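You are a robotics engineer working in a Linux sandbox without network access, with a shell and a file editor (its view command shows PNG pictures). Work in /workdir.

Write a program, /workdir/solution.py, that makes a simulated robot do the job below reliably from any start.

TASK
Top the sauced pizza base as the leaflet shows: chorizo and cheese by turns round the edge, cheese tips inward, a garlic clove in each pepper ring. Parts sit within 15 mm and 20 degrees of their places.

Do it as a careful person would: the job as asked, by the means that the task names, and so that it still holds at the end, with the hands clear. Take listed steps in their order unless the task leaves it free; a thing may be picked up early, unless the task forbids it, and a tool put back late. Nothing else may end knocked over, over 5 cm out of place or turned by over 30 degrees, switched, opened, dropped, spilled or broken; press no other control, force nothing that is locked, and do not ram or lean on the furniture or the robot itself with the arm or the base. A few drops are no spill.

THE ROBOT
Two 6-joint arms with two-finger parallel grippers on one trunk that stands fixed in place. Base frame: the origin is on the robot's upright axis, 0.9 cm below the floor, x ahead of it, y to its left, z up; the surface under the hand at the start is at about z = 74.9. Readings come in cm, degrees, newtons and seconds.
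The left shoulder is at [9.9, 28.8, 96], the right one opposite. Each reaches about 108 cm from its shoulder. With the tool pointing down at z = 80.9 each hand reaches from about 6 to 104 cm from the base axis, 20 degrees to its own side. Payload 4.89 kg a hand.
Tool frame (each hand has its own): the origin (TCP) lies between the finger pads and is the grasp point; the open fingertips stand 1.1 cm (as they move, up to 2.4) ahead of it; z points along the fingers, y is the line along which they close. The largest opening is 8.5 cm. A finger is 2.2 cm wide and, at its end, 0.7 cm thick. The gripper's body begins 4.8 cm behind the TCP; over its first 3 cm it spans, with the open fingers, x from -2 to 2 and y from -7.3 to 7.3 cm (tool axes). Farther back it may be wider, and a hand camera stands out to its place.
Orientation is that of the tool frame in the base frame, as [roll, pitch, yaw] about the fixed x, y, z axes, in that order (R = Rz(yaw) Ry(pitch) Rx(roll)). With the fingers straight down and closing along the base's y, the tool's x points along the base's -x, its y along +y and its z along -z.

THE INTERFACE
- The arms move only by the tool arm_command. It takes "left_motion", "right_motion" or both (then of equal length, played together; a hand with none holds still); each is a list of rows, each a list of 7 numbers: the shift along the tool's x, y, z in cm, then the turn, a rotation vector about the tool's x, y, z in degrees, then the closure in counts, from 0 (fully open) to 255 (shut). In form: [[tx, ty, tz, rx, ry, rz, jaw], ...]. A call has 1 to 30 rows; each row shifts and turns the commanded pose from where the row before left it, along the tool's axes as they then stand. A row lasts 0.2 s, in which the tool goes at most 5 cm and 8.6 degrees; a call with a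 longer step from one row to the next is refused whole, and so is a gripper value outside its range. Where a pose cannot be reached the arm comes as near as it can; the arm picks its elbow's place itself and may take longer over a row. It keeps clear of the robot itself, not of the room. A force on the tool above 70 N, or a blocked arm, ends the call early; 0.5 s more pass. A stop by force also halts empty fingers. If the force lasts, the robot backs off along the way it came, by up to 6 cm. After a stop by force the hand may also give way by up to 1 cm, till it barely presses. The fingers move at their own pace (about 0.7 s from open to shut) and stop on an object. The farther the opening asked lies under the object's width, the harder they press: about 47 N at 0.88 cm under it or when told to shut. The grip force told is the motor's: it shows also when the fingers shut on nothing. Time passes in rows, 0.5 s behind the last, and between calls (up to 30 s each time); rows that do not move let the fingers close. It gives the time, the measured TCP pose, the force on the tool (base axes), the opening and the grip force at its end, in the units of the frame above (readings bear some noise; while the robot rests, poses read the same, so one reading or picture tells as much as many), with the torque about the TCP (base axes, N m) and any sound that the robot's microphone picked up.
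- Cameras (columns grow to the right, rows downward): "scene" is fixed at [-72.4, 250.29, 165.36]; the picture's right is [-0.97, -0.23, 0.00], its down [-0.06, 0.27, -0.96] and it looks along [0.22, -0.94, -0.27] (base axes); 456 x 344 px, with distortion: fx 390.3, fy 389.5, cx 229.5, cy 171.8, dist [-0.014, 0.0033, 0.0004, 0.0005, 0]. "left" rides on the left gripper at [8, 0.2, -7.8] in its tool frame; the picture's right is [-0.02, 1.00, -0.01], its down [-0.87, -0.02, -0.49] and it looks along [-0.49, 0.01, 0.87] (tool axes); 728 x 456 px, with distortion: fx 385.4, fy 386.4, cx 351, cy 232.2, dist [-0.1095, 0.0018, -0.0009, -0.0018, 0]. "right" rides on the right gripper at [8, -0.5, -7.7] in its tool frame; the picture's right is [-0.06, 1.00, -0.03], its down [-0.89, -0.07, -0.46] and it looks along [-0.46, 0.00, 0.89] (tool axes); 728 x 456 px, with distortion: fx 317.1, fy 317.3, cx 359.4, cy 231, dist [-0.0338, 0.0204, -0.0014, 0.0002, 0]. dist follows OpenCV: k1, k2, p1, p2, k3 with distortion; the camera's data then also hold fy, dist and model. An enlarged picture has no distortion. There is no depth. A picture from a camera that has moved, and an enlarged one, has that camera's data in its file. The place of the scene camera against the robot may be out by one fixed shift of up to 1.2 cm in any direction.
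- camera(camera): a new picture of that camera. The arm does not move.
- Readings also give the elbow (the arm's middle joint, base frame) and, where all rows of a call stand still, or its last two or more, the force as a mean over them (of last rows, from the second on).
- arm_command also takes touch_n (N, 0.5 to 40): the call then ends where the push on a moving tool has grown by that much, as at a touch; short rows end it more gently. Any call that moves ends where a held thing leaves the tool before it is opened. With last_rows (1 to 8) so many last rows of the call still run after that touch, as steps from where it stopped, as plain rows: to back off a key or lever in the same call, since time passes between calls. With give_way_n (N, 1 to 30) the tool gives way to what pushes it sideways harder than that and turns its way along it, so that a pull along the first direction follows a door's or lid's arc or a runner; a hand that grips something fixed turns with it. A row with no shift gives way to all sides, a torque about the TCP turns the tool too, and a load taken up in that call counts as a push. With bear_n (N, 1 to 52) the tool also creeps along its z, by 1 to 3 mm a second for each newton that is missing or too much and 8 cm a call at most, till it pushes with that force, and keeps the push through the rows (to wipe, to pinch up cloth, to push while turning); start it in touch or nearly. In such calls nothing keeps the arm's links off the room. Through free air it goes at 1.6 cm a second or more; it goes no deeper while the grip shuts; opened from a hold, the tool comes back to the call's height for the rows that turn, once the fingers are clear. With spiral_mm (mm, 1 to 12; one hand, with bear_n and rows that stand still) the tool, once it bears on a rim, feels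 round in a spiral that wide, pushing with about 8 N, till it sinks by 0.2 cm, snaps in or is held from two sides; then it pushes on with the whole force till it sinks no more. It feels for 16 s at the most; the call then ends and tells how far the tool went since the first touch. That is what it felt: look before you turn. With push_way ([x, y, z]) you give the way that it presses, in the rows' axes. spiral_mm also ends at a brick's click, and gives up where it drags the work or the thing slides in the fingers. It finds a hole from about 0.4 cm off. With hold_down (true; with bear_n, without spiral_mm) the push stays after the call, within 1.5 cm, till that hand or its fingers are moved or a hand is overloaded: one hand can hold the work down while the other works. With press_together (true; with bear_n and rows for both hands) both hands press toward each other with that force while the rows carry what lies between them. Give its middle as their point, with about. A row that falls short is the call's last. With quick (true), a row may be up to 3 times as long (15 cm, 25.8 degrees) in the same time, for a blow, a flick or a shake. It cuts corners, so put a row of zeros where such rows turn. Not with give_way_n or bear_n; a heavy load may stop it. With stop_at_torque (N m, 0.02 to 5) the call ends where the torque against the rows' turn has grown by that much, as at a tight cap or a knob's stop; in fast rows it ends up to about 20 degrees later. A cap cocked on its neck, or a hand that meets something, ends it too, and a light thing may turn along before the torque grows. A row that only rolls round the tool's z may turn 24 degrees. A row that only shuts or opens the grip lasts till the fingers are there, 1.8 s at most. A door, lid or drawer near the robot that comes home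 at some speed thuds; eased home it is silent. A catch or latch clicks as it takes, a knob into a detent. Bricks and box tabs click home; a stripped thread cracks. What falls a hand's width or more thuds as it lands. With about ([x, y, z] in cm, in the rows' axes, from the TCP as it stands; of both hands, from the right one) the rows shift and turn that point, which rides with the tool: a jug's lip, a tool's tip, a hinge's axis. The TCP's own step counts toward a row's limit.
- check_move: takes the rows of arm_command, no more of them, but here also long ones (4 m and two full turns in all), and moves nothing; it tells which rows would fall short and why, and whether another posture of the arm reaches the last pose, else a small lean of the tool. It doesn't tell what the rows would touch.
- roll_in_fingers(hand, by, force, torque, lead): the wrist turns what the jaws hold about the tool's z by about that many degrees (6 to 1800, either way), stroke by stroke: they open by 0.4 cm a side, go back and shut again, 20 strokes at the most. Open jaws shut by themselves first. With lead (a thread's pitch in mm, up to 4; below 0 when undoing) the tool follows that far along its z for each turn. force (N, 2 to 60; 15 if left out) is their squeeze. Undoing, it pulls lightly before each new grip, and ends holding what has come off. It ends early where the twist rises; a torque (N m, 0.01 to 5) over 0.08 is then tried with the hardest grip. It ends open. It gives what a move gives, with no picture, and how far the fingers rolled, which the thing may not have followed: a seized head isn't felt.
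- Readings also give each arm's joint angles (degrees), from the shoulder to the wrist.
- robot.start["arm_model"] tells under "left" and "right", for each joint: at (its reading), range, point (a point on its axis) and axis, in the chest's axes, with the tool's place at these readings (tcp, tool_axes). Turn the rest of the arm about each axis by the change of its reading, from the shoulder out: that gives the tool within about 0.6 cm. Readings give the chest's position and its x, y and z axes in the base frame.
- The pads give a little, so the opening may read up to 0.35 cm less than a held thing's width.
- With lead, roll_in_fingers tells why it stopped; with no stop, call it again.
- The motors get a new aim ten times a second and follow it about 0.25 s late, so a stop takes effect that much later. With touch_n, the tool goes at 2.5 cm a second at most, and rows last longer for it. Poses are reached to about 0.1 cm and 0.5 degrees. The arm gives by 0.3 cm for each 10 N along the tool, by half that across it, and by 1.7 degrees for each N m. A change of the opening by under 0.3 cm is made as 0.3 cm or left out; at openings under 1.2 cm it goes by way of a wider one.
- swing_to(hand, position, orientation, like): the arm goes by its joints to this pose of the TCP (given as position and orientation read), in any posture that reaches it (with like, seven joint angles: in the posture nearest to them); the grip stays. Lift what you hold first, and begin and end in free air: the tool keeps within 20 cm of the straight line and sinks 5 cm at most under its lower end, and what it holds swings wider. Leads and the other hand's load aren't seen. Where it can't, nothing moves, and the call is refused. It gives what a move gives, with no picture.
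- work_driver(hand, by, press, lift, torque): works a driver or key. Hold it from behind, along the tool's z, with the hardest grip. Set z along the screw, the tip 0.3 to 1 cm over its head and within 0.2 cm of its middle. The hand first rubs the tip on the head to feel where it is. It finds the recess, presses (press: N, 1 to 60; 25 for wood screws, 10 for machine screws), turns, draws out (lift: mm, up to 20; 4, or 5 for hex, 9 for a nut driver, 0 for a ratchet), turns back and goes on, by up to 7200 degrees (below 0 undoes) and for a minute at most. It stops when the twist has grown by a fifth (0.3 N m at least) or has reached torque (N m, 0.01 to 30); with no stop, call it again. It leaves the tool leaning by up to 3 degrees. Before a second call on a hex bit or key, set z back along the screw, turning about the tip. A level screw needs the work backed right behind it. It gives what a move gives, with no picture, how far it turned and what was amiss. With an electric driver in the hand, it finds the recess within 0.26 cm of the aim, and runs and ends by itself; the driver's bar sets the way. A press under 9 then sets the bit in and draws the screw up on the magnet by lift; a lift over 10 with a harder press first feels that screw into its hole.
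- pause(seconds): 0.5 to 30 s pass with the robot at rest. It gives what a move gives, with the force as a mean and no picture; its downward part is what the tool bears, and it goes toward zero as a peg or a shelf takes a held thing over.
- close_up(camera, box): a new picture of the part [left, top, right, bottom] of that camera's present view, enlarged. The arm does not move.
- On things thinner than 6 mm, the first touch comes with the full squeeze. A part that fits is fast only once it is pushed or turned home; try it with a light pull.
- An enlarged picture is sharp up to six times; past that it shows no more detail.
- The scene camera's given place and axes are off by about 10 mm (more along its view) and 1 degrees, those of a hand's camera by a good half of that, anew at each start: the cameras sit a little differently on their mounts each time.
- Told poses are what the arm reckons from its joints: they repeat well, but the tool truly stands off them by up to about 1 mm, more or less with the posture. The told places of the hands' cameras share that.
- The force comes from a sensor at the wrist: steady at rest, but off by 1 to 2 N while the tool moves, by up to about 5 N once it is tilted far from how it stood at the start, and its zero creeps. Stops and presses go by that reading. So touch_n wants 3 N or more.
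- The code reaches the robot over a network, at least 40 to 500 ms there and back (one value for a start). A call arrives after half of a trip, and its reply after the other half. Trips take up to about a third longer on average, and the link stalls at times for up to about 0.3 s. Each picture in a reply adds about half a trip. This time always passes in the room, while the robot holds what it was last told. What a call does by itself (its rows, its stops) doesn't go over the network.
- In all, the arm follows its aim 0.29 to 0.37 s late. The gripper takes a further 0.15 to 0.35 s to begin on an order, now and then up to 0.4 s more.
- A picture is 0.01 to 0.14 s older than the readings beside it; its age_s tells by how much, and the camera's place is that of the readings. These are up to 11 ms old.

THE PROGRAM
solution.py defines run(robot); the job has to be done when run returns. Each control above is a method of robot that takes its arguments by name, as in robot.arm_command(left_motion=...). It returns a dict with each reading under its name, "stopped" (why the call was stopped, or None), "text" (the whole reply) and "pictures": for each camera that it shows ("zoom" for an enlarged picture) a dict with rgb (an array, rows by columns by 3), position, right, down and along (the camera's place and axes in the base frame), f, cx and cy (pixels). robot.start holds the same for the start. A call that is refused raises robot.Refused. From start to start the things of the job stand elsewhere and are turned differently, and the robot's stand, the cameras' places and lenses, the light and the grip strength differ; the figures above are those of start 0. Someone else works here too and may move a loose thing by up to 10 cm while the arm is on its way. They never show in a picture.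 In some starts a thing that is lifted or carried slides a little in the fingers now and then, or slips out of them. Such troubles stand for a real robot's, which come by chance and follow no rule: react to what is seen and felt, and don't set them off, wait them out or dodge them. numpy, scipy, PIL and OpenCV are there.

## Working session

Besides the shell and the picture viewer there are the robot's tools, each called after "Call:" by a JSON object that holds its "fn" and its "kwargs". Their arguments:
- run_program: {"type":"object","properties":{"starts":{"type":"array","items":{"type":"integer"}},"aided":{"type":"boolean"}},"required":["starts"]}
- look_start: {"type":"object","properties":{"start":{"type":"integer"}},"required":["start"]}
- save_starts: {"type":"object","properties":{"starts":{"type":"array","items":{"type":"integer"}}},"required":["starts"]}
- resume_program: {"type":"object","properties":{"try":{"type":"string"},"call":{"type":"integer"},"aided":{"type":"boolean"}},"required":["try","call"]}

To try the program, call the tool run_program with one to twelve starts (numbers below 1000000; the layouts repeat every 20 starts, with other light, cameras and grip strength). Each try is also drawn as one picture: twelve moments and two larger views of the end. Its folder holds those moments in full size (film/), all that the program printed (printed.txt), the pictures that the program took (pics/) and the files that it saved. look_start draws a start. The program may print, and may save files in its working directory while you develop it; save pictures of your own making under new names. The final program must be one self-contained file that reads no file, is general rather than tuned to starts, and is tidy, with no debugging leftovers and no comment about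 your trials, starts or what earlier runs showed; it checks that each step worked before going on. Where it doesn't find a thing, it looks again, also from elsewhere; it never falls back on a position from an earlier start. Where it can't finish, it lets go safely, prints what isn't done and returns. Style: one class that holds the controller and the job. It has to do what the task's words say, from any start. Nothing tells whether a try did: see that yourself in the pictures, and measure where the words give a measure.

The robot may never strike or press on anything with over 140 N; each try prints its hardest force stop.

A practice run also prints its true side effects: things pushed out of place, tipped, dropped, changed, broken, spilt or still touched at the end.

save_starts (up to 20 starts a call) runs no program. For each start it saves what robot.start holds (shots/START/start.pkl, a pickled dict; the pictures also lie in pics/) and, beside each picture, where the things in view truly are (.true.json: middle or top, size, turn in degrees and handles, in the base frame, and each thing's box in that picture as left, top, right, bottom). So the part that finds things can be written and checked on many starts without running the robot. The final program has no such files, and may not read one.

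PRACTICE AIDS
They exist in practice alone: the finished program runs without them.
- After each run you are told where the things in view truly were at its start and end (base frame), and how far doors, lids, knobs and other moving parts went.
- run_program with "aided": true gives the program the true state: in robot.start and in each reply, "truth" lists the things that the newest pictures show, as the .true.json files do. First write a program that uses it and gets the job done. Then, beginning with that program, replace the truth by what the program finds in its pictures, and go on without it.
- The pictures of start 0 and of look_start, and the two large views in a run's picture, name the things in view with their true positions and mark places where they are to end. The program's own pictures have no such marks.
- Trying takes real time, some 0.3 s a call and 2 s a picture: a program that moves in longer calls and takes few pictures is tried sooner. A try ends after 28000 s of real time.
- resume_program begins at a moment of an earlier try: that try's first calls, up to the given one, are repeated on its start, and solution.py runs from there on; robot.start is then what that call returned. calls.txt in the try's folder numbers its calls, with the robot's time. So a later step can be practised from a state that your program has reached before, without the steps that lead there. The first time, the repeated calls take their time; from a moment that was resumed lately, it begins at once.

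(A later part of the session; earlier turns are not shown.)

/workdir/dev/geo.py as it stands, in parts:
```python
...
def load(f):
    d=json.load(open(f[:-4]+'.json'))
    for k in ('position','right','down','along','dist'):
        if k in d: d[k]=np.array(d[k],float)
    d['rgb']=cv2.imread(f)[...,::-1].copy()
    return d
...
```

```bash
cd /workdir/dev; cat p4_job.py; cat devlog.py; cat mk.sh
```

```text
    def fit(self, guess, views, search):
        return fit_topping(guess, views, self.pizza, self.ground, search)

    def examine(self, guess):
        """Measure a topping and its loose neighbours from near by; None where it isn't there."""
        hand = max(SIDE, key=lambda hand: SIDE[hand] * guess.centre[1] + 16 * (hand not in self.parked))
        views = self.look_twice(hand, guess.centre)
        if not views:
            return None
        for index, other in enumerate(self.loose):
            if all(sample(view, body_points(other, self.pizza.scale)[None])[1].all() for view in views):
                self.loose[index] = self.fit(other, views, "thorough")
        piece = self.fit(guess, views, "thorough")
        return piece if piece.score > SURE else None

    # ------------------------------------------------------------ picking and placing

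    def rate_hold(self, hand, pose, width):
        """The cost of holding something at this tool pose, and the free room beside the fingers."""
        lean = np.linalg.norm(swing(-UP, pose[1][:, 2]))
        if lean > 55 or not (self.reaches(hand, *pose) and self.reaches(hand, *above(pose))):
            return np.inf, 0
        cost = (lean / 14) ** 2 + 0.03 * self.posture(hand, *pose).roll
        for room, price in ROOM_COSTS:
            depth = self.hand_intrusion(hand, pose, width + room, room / 2)
            if depth < 0:
                return cost + price, room
        return (cost + 120 + 100 * depth if depth < 1.3 else np.inf), room

    def plan(self, piece, goals):
        """The cheapest hand and grasp that take the topping to one of the goals, or None."""
        best, lowest = None, np.inf
        for grasp, hand in product(grasps(piece.kind, self.pizza.scale), SIDE):
            if grasp.cost >= lowest:
                break
            pick = (piece.centre + piece.axes @ grasp.position, piece.axes @ grasp.axes)
            cost, pick_room = self.rate_hold(hand, pick, grasp.width)
            cost += grasp.cost + 5 * (hand in self.parked) + max(0, -15 - SIDE[hand] * piece.centre[1])
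            cost += 40 * sum(apart(position, pick[0]) < 2 and abs(axes[:, 1] @ pick[1][:, 1]) > 0.93
                             for position, axes in self.failed_grasps)
            for goal in goals:
                if cost + goal.cost < lowest:
                    put = (goal.centre + goal.axes @ grasp.position, goal.axes @ grasp.axes)
                    put_cost, put_room = self.rate_hold(hand, put, grasp.width)
                    if cost + goal.cost + put_cost < lowest:
                        lowest = cost + goal.cost + put_cost
                        best = SimpleNamespace(hand=hand, width=grasp.width, goal=goal, cost=lowest, grasp=grasp,
                                               pick=pick, pick_room=pick_room, put=put, put_room=put_room)
        return best

    def squeeze(self, hand, gap):
        """Close gently on a topping, a little tighter each time, till the fingers feel it."""
        for tighter in (0.0, 0.1, 0.2, 0.32):
            if tighter:
                self.set_gap(hand, gap + 0.6)
            self.set_gap(hand, gap - tighter)
            if self.grip_force(hand) > 2.0:
                return True
        return False

    def pick_up(self, piece, plan):
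        """Take the topping and lift it; False where it has moved or the grasp missed."""
        hand = plan.hand
        opening = plan.width + max(plan.pick_room, 0.45)
        self.gap[hand] = min(opening + 1.0, WIDE_OPEN)
        if self.travel(hand, above(plan.pick)):
            seen = self.fit(piece, [self.look(hand, piece.centre)], "level")
            if seen.score < SEEN or not matches(seen, piece, 0.45):
                return False
            self.set_gap(hand, opening)
            if self.lower(hand, plan.pick) < 0.3 and self.squeeze(hand, plan.width - SQUEEZE[piece.kind]):
                self.holding = hand
                if self.lift(hand) and self.grip_force(hand) > 1.0:
                    return True
            self.let_go(hand, opening)
        self.failed_grasps.append(plan.pick)
        return False

    def let_go(self, hand, opening):
        self.set_gap(hand, opening)
        self.holding = None
        self.lift(hand)

    def put_down(self, hand, pose, opening):
        """Lower what the hand holds to the pose, or onto what stops it earlier, and let go."""
        if self.lower(hand, pose) > 0.1:
            position, axes = self.pose(hand)
            self.follow(hand, [(position + 0.1 * UP, axes)] * 2)
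        self.let_go(hand, opening)

    def carry(self, hand, pose):
        """Bring what the hand holds over the pose; False where it slipped out on the way."""
        for _ in range(2):
            arrived = self.travel(hand, above(pose))
            if self.grip_force(hand) < 0.8:
                self.holding = None
                return False
            if arrived:
                return True
        raise RuntimeError("the arm is blocked")

    # ------------------------------------------------------------ the job

    def goal(self, place, spin=0):
        """Where the place's topping belongs; a clove goes in the middle of its ring."""
        yaw = self.pizza.yaw + place.angle
        centre = self.pizza.centre + self.pizza.scale * (place.radius * heading(yaw) + UP * THICKNESS[place.kind] / 2)
        for ring in self.places:
            if place.kind == "garlic" and ring.kind in RINGS and ring.angle == place.angle and ring.piece:
                centre[:2] = ring.piece.centre[:2]
        return SimpleNamespace(kind=place.kind, centre=centre, axes=turn(UP * (yaw + spin)), place=place, cost=0)

    def open_places(self, kind):
        return [place for place in self.places if place.kind == kind and not place.piece]

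    def goals(self, piece):
        """The open places for the topping, and a free spot from which to take it anew."""
        kind = piece.kind
        goals = [self.goal(place, spin) for place in self.open_places(kind) for spin in range(0, 360, SYMMETRY[kind])]
        spot = self.free_spot(self.spots_before_pan())
        if spot is not None and not any(apart(piece.centre, rest) < 2 for rest in self.rests):
            centre = spot + UP * THICKNESS[kind] * self.pizza.scale / 2
            goals += [SimpleNamespace(kind=kind, centre=centre, axes=turn(UP * yaw), place=None, cost=REGRASP_COST)
                      for yaw in range(0, 360, 45)]
        return goals

    def check_topping(self, guess, views):
        """See how a topping lies, and book it to its place or with the loose ones."""
        def place_of(piece):
            return next((place for place in self.open_places(piece.kind)
                         if matches(piece, self.goal(place), PLACE_TOLERANCE)), None)

        piece = self.fit(guess, views, "level")
        if piece.score < SURE or not place_of(piece):
            piece = self.examine(piece if piece.score > SEEN else guess)
        if piece and place_of(piece):
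            place_of(piece).piece = piece
        elif piece:
            self.loose.append(piece)
        self.map_table()

    def transfer(self, piece):
        """Take a topping toward its place; whatever goes wrong, the model shows what is left to do."""
        self.map_table()
        plan = self.plan(piece, self.goals(piece))
        if plan is None:
            self.failed_grasps.append((piece.centre, np.zeros((3, 3))))
        if plan is None or not self.pick_up(piece, plan):
            self.loose.append(piece)
            return
        hand, goal = plan.hand, plan.goal
        if not self.carry(hand, plan.put):
            self.search()
        elif goal.place and not sauce_in_place(self.look(hand), self.pizza.centre, SAUCE_RADIUS * self.pizza.scale, 0.7):
            if self.carry(hand, plan.pick):
                self.put_down(hand, plan.pick, plan.width + 0.45)
                self.loose.append(piece)
            self.inspect()
        else:
            self.put_down(hand, plan.put, plan.width + np.clip(plan.put_room, 0.35, 0.9))
            if not goal.place:
                self.rests.append(goal.centre)
            self.set_gap(hand, min(plan.width + 3.0, WIDE_OPEN))
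            self.check_topping(goal, [self.look(hand, goal.centre)])

    def search(self):
        """Look the whole table over again, from other places than the last time."""
        self.searches += 1
        self.take_stock(self.sweep(SWEEP_SHIFTS[self.searches % len(SWEEP_SHIFTS)]))

    def next_topping(self, kind):
        """Take a topping of this kind off the list of loose ones and measure it; None if none is left."""
        def rank(piece):
            on_pan = piece.score > SURE and apart(piece.centre, self.pizza.centre) < PAN_RADIUS * self.pizza.scale
            misses = sum(apart(position, piece.centre) < 2.5 for position, _ in self.failed_grasps)
            return piece.score + on_pan - 0.05 * misses

        def could_be(piece):
            return piece.kind == kind or piece.score < SURE and {piece.kind, kind} == {"cheese", "garlic"}

        for _ in range(4):
            guess = max(filter(could_be, self.loose), key=rank, default=None)
            if guess is None:
                break
            self.loose = [piece for piece in self.loose if piece is not guess]
            piece = self.examine(SimpleNamespace(kind=kind, centre=guess.centre, axes=guess.axes))
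            if piece:
                return piece
            self.mistaken.append(guess)
        return None

    def lay(self, kind):
        """Fill the places of one of the leaflet's steps."""
        fruitless = 0
        for _ in range(8 + 3 * len(self.open_places(kind))):
            if not self.open_places(kind) or fruitless > len(SWEEP_SHIFTS):
                break
            piece = self.next_topping(kind)
            fruitless = 0 if piece else fruitless + 1
            if piece:
                self.transfer(piece)
            else:
                self.search()

    def inspect(self):
        """Measure the base and all that lies on it again."""
        views = self.locate_pizza()
        for place in self.places:
            if place.piece:
                piece, place.piece = place.piece, None
                self.check_topping(piece, views)

    def work(self):
        for hand in SIDE:
            self.park(hand)
        self.survey()
        self.read_leaflet()
        self.locate_pizza()
        for kind in self.order + 2 * self.order:
            if self.open_places(kind):
                self.lay(kind)
                self.inspect()

    def finish(self):
        """Set down what is still held, clear the hands and tell what isn't done."""
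        if self.holding:
            position, axes = self.pose(self.holding)
            self.put_down(self.holding, (np.r_[position[:2], self.table + 2], axes), self.gap[self.holding] + 1.0)
        for hand in SIDE:
            self.park(hand)
        missing = [place.kind for place in self.places if not place.piece]
        if missing or not self.places:
            print("Not done; still to be laid:", ", ".join(missing) or "all toppings")
        else:
            print("The pizza is topped as the leaflet shows.")


def run(robot):
    topper = PizzaTopper(robot)
    try:
        topper.work()
    except (RuntimeError, robot.Refused) as trouble:
        print("Stopped:", trouble)
    topper.finish()


import pickle, time, traceback
NAME={'chorizo slice':'chorizo','sheep cheese piece':'cheese','garlic clove':'garlic','green pepper ring':'green ring','yellow pepper ring':'yellow ring'}
Base=PizzaTopper
def f1(a): return '('+' '.join('%.1f'%x for x in a)+')'
def f2(a): return '('+' '.join('%.2f'%x for x in a)+')'
def tl(axes): return np.degrees(np.arccos(np.clip(abs(axes[2,2]),0,1)))
class PizzaTopper(Base):
    def __init__(s, robot):
        s.T=[]; s.log=[]; s.tag='survey'; s.t0=time.time(); s.now=[]; s.out=open('log.txt','w'); s.n=0; s.ev=[]; s.maxgrip=0; s.maxf=0; s.fits=[]
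        class Wrap:
            start=robot.start; Refused=robot.Refused
            def __getattr__(w,n):
                def f(**k):
                    r=getattr(robot,n)(**k); s.n+=1; s.note(r)
                    if n=='arm_command':
                        s.maxgrip=max(s.maxgrip,r['left_grasp_force'],r['right_grasp_force']); s.maxf=max(s.maxf,*(np.linalg.norm(r[h+'_force']) for h in SIDE))
                        if r['stopped']: s.say('  STOP',r['stopped'][:140])
                    return r
                return f
        super().__init__(Wrap()); s.note(robot.start)
    def say(s,*a): print(f'[{s.n}/{len(s.log)}]',*a,file=s.out,flush=True)
    def event(s,*a): s.say('!!',*a); s.ev.append(f'{a[0]}@{s.n}')
    def note(s,r):
        s.now=r.get('truth') or []
        for t in s.now:
            if not any(u['name']==t['name'] and np.linalg.norm(np.subtract(u['centre'],t['centre']))<.5 for u in s.T): s.T.append(dict(t,seen=len(s.log)))
    def true(s,p):
        c=[t for t in s.now if NAME.get(t['name'])==p.kind and apart(t['centre'],p.centre)<4]
        if not c: return ''
        t=min(c,key=lambda t:apart(t['centre'],p.centre))
        return 'true-me %s yaw %.0f tilt %.0f'%(f2(t['centre']-p.centre),wrap(t['yaw']-bearing(p.axes[:,0]),SYMMETRY[p.kind]),t['tilt'])
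    def look(s,hand,target=None,radius=4.5):
        v=super().look(hand,target,radius); v.index=len(s.log)
        s.log.append(dict(hand=hand,tag=s.tag,fingers=v.fingers,P=None if target is None else list(target),truth=s.now,n=s.n)); return v
    def travel(s,hand,goal):
        ok=super().travel(hand,goal)
        if not ok and not s.reading['stopped']: s.event('short',hand,f1(goal[0]),f1(s.pose(hand)[0]),s.reading['text'][:300].replace('\n',' '))
        return ok
    def fit(s,g,views,search):
        p=super().fit(g,views,search); s.fits.append((SimpleNamespace(kind=g.kind,centre=g.centre.copy(),axes=g.axes.copy()),[v.index for v in views],search,SimpleNamespace(**vars(p))))
        s.say('  fit',search,len(views),p.kind,f1(p.centre),'d',f2(p.centre-g.centre),'yaw %.0f (%.0f) tilt %.0f score %.2f'%(bearing(p.axes[:,0]),wrap(bearing(p.axes[:,0])-bearing(g.axes[:,0]),SYMMETRY[p.kind]),tl(p.axes),p.score),p.face,s.true(p)); return p
    def examine(s,g):
        p=super().examine(g)
        if p is None: s.event('notthere',g.kind,f1(g.centre))
        return p
    def plan(s,piece,goals):
        t=time.process_time(); p=super().plan(piece,goals)
        if p is None: s.event('noplan',piece.kind,f1(piece.centre)); return p
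        s.say('PLAN',piece.kind,p.hand,'to',p.goal.place.angle if p.goal.place else 'REST','cost %.0f grasp %.0f dir %.0f w %.2f rooms %.2f %.2f leans %.0f %.0f t %.1f'%(p.cost,p.grasp.cost,bearing(p.grasp.axes[:,1])%180,p.width,p.pick_room,p.put_room,tl(p.pick[1]),tl(p.put[1]),time.process_time()-t))
        if not p.goal.place: s.ev.append(f'rest@{s.n}')
        return p
    def squeeze(s,hand,gap):
        ok=super().squeeze(hand,gap); s.say('  squeeze',ok,'ask %.2f (%.2f) gap %.2f F %.1f'%(s.gap[hand],s.gap[hand]-gap,s.reading[hand+'_finger_gap'],s.grip_force(hand))); return ok
    def lower(s,hand,goal):
        left=super().lower(hand,goal)
        if abs(left)>.08 or s.reading['stopped']: s.say('  lower left %.2f'%left,f1(s.reading[hand+'_force']))
        if left>.25 and s.places: s.event('touch')
        return left
    def pick_up(s,piece,plan):
        ok=super().pick_up(piece,plan)
        if not ok: s.event('pickfail',piece.kind)
        return ok
    def carry(s,hand,pose):
        ok=super().carry(hand,pose); s.say('  carried F %.1f'%s.grip_force(hand))
        if not ok: s.event('slip',f1(s.pose(hand)[0]))
        return ok
    def check_topping(s,g,views):
        n=len(s.laid()); super().check_topping(g,views)
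        if len(s.laid())==n and getattr(g,'place',1): s.event('off',g.kind)
    def take_stock(s,views):
        super().take_stock(views); s.say('STOCK',' '.join('%s(%.0f,%.0f)%.2f'%(p.kind[:3],*p.centre[:2],p.score) for p in s.loose))
    def search(s): s.event('search'); super().search()
    def inspect(s):
        s.say('INSPECT'); super().inspect()
    def locate_pizza(s):
        c=s.pizza.centre; v=super().locate_pizza(); s.say('PIZZA',f2(s.pizza.centre),s.pizza.yaw,'k %.3f table %.2f'%(s.pizza.scale,s.table))
        if apart(c,s.pizza.centre)>.4: s.event('panmoved')
        return v
    def work(s):
        try:
            super().work()
            s.tag='final'; s.final=s.locate_pizza()
            k=s.pizza.scale; g=level_grid((-16,-16,16,16),0,14)[::-1,::-1].transpose(1,0,2)*k@turn(UP*s.pizza.yaw).T+s.pizza.centre+UP*.8
            cv2.imwrite('top.png',sample(s.final[0],g)[0][...,::-1])
            if s.now:
                worst=[]
                for pl in s.places:
                    yaw=s.pizza.yaw+pl.angle; c=s.pizza.centre+k*pl.radius*heading(yaw)
                    m=[t for t in s.now if NAME.get(t['name'])==pl.kind and apart(t['centre'],c)<3]
                    if not m: m=[t for t in s.T if NAME.get(t['name'])==pl.kind and apart(t['centre'],c)<3][-1:]
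                    worst.append((apart(m[0]['centre'],c),abs(wrap(m[0]['yaw']-yaw,SYMMETRY[pl.kind]))*(pl.kind!='chorizo'),m[0]['tilt']) if m else (9,0,0))
                print('TRUE worst',f2(np.max(worst,axis=0)))
        except Exception: s.say(traceback.format_exc()); raise
        finally:
            pickle.dump(dict(T=s.T,log=s.log,fits=s.fits,**{n:getattr(s,n) for n in ('camera_error','grey','table','pizza','leaflet','boards','loose','places','order','drawn_crust')}),open('data.pkl','wb'))
            print('grip %.1f force %.1f real %.0fs'%(s.maxgrip,s.maxf,time.time()-s.t0),' '.join(s.ev[:30]))
cd /workdir/dev; cat p[0-9]_*.py "$@" > ../solution.py; python3 -c "exec(open('/workdir/solution.py').read())"
```

```bash
cd /workdir/dev; cat off.py; echo ------; cat t8.py; echo ------; cat t9.py; echo -----; cat t10.py; echo ------; cat t15.py
```

```text
import sys,time,json,glob,pickle
from geo import load,loadrun,sheet,save
exec(''.join(open(f).read() for f in sorted(glob.glob('/workdir/dev/p[0-9]_*.py'))))
np.set_printoptions(precision=2,suppress=True,linewidth=200)
NAME={'chorizo slice':'chorizo','sheep cheese piece':'cheese','garlic clove':'garlic','green pepper ring':'green ring','yellow pepper ring':'yellow ring'}
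def yawof(p): return bearing(p.axes[:,0])
def tiltof(p): return np.degrees(np.arccos(np.clip(p.axes[2,2],-1,1)))
def yerr(p,t): return 0 if p.kind=='chorizo' else wrap(yawof(p)-t['yaw'],90 if p.kind in RINGS else 360)
class Fake:
    def __init__(s,n): s.start=pickle.load(open(f'/workdir/shots/{n%20}/start.pkl','rb'))
def restore(d):
    D=pickle.load(open(d+'/data.pkl','rb'))
    s=PizzaTopper(Fake(int(d.split('start')[-1])))
    for k,v in D.items(): setattr(s,k,v)
    fs=[f for f in sorted(glob.glob(d+'/pics/*.png'),key=lambda f:int(f.split('/')[-1].split('_')[0])) if '/000_' not in f]
    assert len(fs)==len(s.log),(len(fs),len(s.log))
    for f,l in zip(fs,s.log): l['file']=f
    s.view=lambda l: s.prepare(make_view(load(l['file']),l['hand'],l['fingers']))
    return s
def put(s,hand,pose):
    s.reading=dict(s.reading); s.reading[hand+'_position']=pose[0]; s.reading[hand+'_orientation']=Rotation.from_matrix(pose[1]).as_euler('xyz',degrees=True)
def pieces(s): return [t for t in s.T if t['name'] in NAME]
def alltruth(s,d):
    "add pieces known from the saved start of the same layout"
    n=int(d.split('start')[-1])%20
    for f in glob.glob(f'/workdir/shots/{n}/pics/*.true.json'):
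        J=json.load(open(f)); J=J if isinstance(J,list) else J.get('things',J)
        base=min(t['foot_top_z'][0] for t in J if t['tilt']==0) if J else 0
        for t in J:
            if not any(u['name']==t['name'] and apart(u['centre'],t['centre'])<1.5 for u in s.T): s.T.append(dict(t,other=True))
from multiprocessing import Pool
cv2.setNumThreads(1)
def pmap(f,ds):
    with Pool(2) as p: return p.map(f,ds,1)
RUNS=sorted(glob.glob('/workdir/runs/00[78]_*'))
def near(s,t): return [s.view(l) for l in s.log if l['tag']=='near' and apart(l['P'],t['centre'])<.1]
def draw(v,p,k,r=4.,col=(0,0,255),im=None):
    im=v.rgb.astype(np.uint8) if im is None else im
    b=body_points(p,k); n=len(b)//2
    for part in ([b[:n],b[n:]] if p.kind!='garlic' else [(b[:n]+b[n:])/2]): cv2.polylines(im,[(project(v,part)*16).astype(np.int32)],True,col,1,cv2.LINE_AA,4)
    c=project(v,p.centre); h=int(r*v.focal[0]/np.linalg.norm(v.eye-p.centre))
    return cv2.getRectSubPix(im,(2*h,2*h),tuple(map(float,c)))
def setgrey(s):
    s.loose=[]; s.ground=s.draw_relief()
    grid=level_grid((40,-55,100,55),s.table,.5); bare=height_at(s.ground,grid)<s.table+.1
    for h in SIDE:
        c=[sample(s.view(l),grid) for l in s.log[:12] if l['hand']==h]
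        s.grey[h]=np.median(np.vstack([log_colour(a)[b&bare] for a,b in c]),axis=0)
------
from off import *
def one(d):
    s=restore(d); alltruth(s,d); s.boards=s.boards[:2]; setgrey(s)
    views=[s.view(l) for l in s.log[:12]]
    for v in views: hide(v,leaflet_corners(s.leaflet),.3)
    t0=time.time(); F=find_toppings(views,s.pizza,s.ground,[]); dt=time.time()-t0
    ok=lambda p,t: apart(t['centre'],p.centre)<.8 and NAME[t['name']]==p.kind
    T=[p for p in F if any(ok(p,t) for t in pieces(s))]; X=[p for p in F if not any(p is q for q in T)]
    return f"{d[-3:]} {dt:.0f}s true {len(T)}/{len(pieces(s))} low {[(p.kind[:3],round(float(p.spot),2),round(float(p.score),2)) for p in sorted(T,key=lambda p:p.score)[:2]]} miss {[(t['name'][:3],t['centre'][:2]) for t in pieces(s) if not any(ok(p,t) for p in F)]} false {len(X)} "+' '.join('%s(%.0f,%.0f)%.2f/%.2f'%(p.kind[:3],*p.centre[:2],p.spot,p.score) for p in X[:5])
for r in pmap(one,RUNS): print(r)
------
from off import *
def one(d):
    s=restore(d); sp=pickle.load(open(d+'/sp12.pkl','rb')); out=[]; s.loose=[]; G=s.draw_relief()
    for t in pieces(s):
        vs=near(s,t); k=NAME[t['name']]
        if len(vs)<2: print('noviews',d[-3:],t); continue
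        c=[p for p in sp if p.kind==k and apart(p.centre,t['centre'])<1.5]
        g=c[0] if c else SimpleNamespace(kind=k,centre=np.array(t['centre'])+(.5,.3,0),axes=np.eye(3))
        t0=time.time(); f=fit_topping(g,vs,s.pizza,G,'thorough'); dt=time.time()-t0
        out.append((d[-3:],t,f,[draw(v,f,s.pizza.scale,3.5) for v in vs],dt))
    return out
A=sum(pmap(one,RUNS),[]); bad=[]
for k in CONTRAST:
    X=np.array([[apart(f.centre,t['centre']),f.centre[2]-t['centre'][2],yerr(f,t),tiltof(f)-t['tilt'],f.score,dt] for d,t,f,_,dt in A if f.kind==k])
    print(k,len(X),*[np.percentile(X[:,i],[0,5,50,95,100]) for i in range(5)],X[:,5].mean())
for d,t,f,ims,_ in A:
    if apart(f.centre,t['centre'])>.3 or abs(f.centre[2]-t['centre'][2])>.3 or abs(yerr(f,t))>12 or abs(tiltof(f)-t['tilt'])>8 or f.face!='up' or t['tilt']>5:
        print(len(bad)//2,d,f.kind,t['centre'],f.centre-t['centre'],'yaw %.0f tilt %.0f/%.0f score %.2f face %s'%(yerr(f,t),tiltof(f),t['tilt'],f.score,f.face)); bad+=ims
save('t.png',sheet(bad[:64],8,180,180))
-----
from off import *
rng=np.random.default_rng(1)
for d in ('110','107','118','114'):
    s=restore('/workdir/runs/008_start'+d); s.loose=[]; G=s.draw_relief()
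    sp=pickle.load(open('/workdir/runs/008_start'+d+'/sp12.pkl','rb'))
    for t in pieces(s):
        if t['tilt']>20 and 'cheese' in t['name']:
            vs=near(s,t); o=[]
            print(d,t['tilt'],t['yaw'],[(p.kind,round(float(p.score),2),(p.centre-t['centre']).round(1).tolist(),round(yawof(p))) for p in sp if apart(p.centre,t['centre'])<2.5])
            for i in range(6):
                g=SimpleNamespace(kind='cheese',centre=np.array(t['centre'])+rng.normal(size=3)*.4,axes=turn(UP*rng.uniform(0,360)))
                f=fit_topping(g,vs,s.pizza,G,'thorough'); f2=fit_topping(f,vs,s.pizza,G,'thorough'); o.append('%.0f/%.2f>%.0f/%.2f'%(tiltof(f),f.score,tiltof(f2),f2.score))
            print(o)
------
from off import *
ims=[]
for run,idx in (('009_start3',(125,126,127,129,165,166,193,194)),('009_start2',(62,63,64,66,67,68,69,74))):
    s=restore('/workdir/runs/'+run)
    for i in idx:
        p=[f[3] for f in s.fits if i in f[1] and f[0].kind=='garlic'][-1]
        v=s.view(s.log[i]); im=cv2.resize(draw(v,p,s.pizza.scale,2.2),(300,300),interpolation=cv2.INTER_CUBIC)
        cv2.putText(im,'%d slant %.0f'%(i,np.degrees(np.arccos(unit(v.eye-p.centre)[2]))),(2,14),0,.5,(255,255,0)); ims.append(im)
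save('t.png',sheet(ims,4,300,300))
```

```bash
cd /workdir/dev; python3 - <<'E'
import pickle,glob,collections,numpy as np
from types import SimpleNamespace
C=collections.Counter()
for d in sorted(glob.glob('/workdir/runs/0*_start*')):
    try: D=pickle.load(open(d+'/data.pkl','rb'))
    except Exception as e: continue
    seen=set()
    for l in D.get('log',[]):
        for t in l.get('truth',[]) or []:
            if 'garlic' in t['name']: seen.add((round(t['centre'][0]),round(t['centre'][1]),round(t['tilt'])))
    for t in D.get('T',[]):
        if 'garlic' in t['name']: seen.add((round(t['centre'][0]),round(t['centre'][1]),round(t['tilt'])))
    for s in seen: C[s[2]]+=1
    x=[s for s in seen if s[2]>12]
    if x: print(d[-12:],x)
print(sorted(C.items()))
E
grep -h "PLAN cheese" /workdir/runs/009_*/log.txt | head -30; ls /workdir/runs | tr '\n' ' '
```

```text
008_start101 [(93, 38, 168)]
s/009_start3 [(45, 6, 107)]
[(0, 110), (1, 15), (2, 2), (3, 1), (4, 3), (5, 1), (107, 1), (168, 1)]
[773/196] PLAN cheese right to 270.0 cost 9 grasp 2 dir 90 w 2.85 rooms 1.30 0.90 leans 15 15 t 0.2
[794/201] PLAN cheese right to 330.0 cost 10 grasp 2 dir 90 w 2.85 rooms 1.30 0.90 leans 15 15 t 0.1
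[815/206] PLAN cheese right to 210.0 cost 9 grasp 2 dir 90 w 2.85 rooms 1.30 0.90 leans 15 15 t 0.1
[833/209] PLAN cheese right to REST cost 51 grasp 2 dir 0 w 3.58 rooms 1.30 1.30 leans 3 15 t 0.5
[854/215] PLAN cheese right to 210.0 cost 11 grasp 2 dir 90 w 2.85 rooms 1.30 0.90 leans 15 15 t 0.2
[873/220] PLAN cheese right to 90.0 cost 11 grasp 2 dir 90 w 2.85 rooms 1.30 0.65 leans 15 15 t 0.1
[892/225] PLAN cheese right to 30.0 cost 20 grasp 2 dir 90 w 2.85 rooms 1.30 0.45 leans 15 15 t 0.0
[909/230] PLAN cheese right to 150.0 cost 15 grasp 2 dir 90 w 2.85 rooms 1.30 0.65 leans 15 15 t 0.1
[926/233] PLAN cheese right to 150.0 cost 112 grasp 50 dir 0 w 3.58 rooms 1.30 0.15 leans 2 15 t 0.6
[943/236] PLAN cheese right to 150.0 cost 162 grasp 50 dir 0 w 3.58 rooms 0.65 0.15 leans 30 15 t 0.7
[415/156] PLAN cheese right to 210.0 cost 6 grasp 0 dir 90 w 3.06 rooms 1.30 0.65 leans 0 0 t 0.2
[427/159] PLAN cheese right to 210.0 cost 46 grasp 0 dir 90 w 3.06 rooms 1.30 0.65 leans 0 0 t 0.6
[446/164] PLAN cheese right to 30.0 cost 7 grasp 0 dir 90 w 3.06 rooms 1.30 0.65 leans 0 0 t 0.1
[458/167] PLAN cheese right to REST cost 47 grasp 0 dir 0 w 3.85 rooms 1.30 1.30 leans 0 0 t 0.4
[478/173] PLAN cheese right to 30.0 cost 7 grasp 2 dir 90 w 3.06 rooms 1.30 0.90 leans 15 15 t 0.1
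[490/176] PLAN cheese right to 30.0 cost 9 grasp 0 dir 90 w 3.06 rooms 1.30 0.65 leans 0 0 t 0.2
[509/181] PLAN cheese right to 90.0 cost 10 grasp 0 dir 90 w 3.06 rooms 1.30 0.65 leans 0 0 t 0.1
[521/184] PLAN cheese right to 90.0 cost 8 grasp 0 dir 90 w 3.06 rooms 1.30 0.65 leans 0 0 t 0.1
[538/189] PLAN cheese right to 330.0 cost 10 grasp 0 dir 90 w 3.06 rooms 1.30 0.65 leans 0 0 t 0.1
[555/194] PLAN cheese right to REST cost 46 grasp 0 dir 0 w 3.85 rooms 1.30 1.30 leans 0 0 t 0.3
[575/200] PLAN cheese right to 270.0 cost 10 grasp 0 dir 90 w 3.06 rooms 1.30 0.65 leans 0 0 t 0.1
[587/203] PLAN cheese right to 150.0 cost 50 grasp 2 dir 90 w 3.06 rooms 1.30 0.90 leans 15 15 t 0.2
[604/208] PLAN cheese right to 270.0 cost 50 grasp 0 dir 90 w 3.06 rooms 1.30 0.65 leans 0 0 t 0.2
[616/211] PLAN cheese right to 270.0 cost 80 grasp 24 dir 0 w 3.85 rooms 1.30 0.15 leans 0 0 t 0.4
[786/297] PLAN cheese right to 210.0 cost 7 grasp 2 dir 90 w 3.06 rooms 1.30 0.90 leans 15 15 t 0.1
[809/302] PLAN cheese right to 30.0 cost 7 grasp 0 dir 90 w 3.06 rooms 1.30 0.65 leans 0 0 t 0.1
[830/307] PLAN cheese right to 150.0 cost 10 grasp 0 dir 90 w 3.06 rooms 1.30 0.65 leans 0 0 t 0.1
[847/312] PLAN cheese right to 330.0 cost 8 grasp 0 dir 90 w 3.06 rooms 1.30 0.65 leans 0 0 t 0.1
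[864/317] PLAN cheese right to 90.0 cost 9 grasp 0 dir 90 w 3.06 rooms 1.30 0.65 leans 0 0 t 0.1
[881/322] PLAN cheese right to 270.0 cost 145 grasp 70 dir 105 w 2.95 rooms 0.15 0.45 leans 15 15 t 0.4
002_start1 003_start0 003_start2 004_start0 004_start1 004_start22 005_start0 005_start1 005_start3 005_start7 006_start0 007_start5 007_start6 008_start101 008_start107 008_start108 008_start109 008_start110 008_start111 008_start112 008_start114 008_start115 008_start116 008_start118 008_start119 009_start13 009_start2 009_start3 009_start4 010_start13 010_start2 010_start4 011_start13 011_start2 011_start3 011_start4 012_start13 013_start13 014_start13 014_start2 015_start13 016_start13 017_start13 
```

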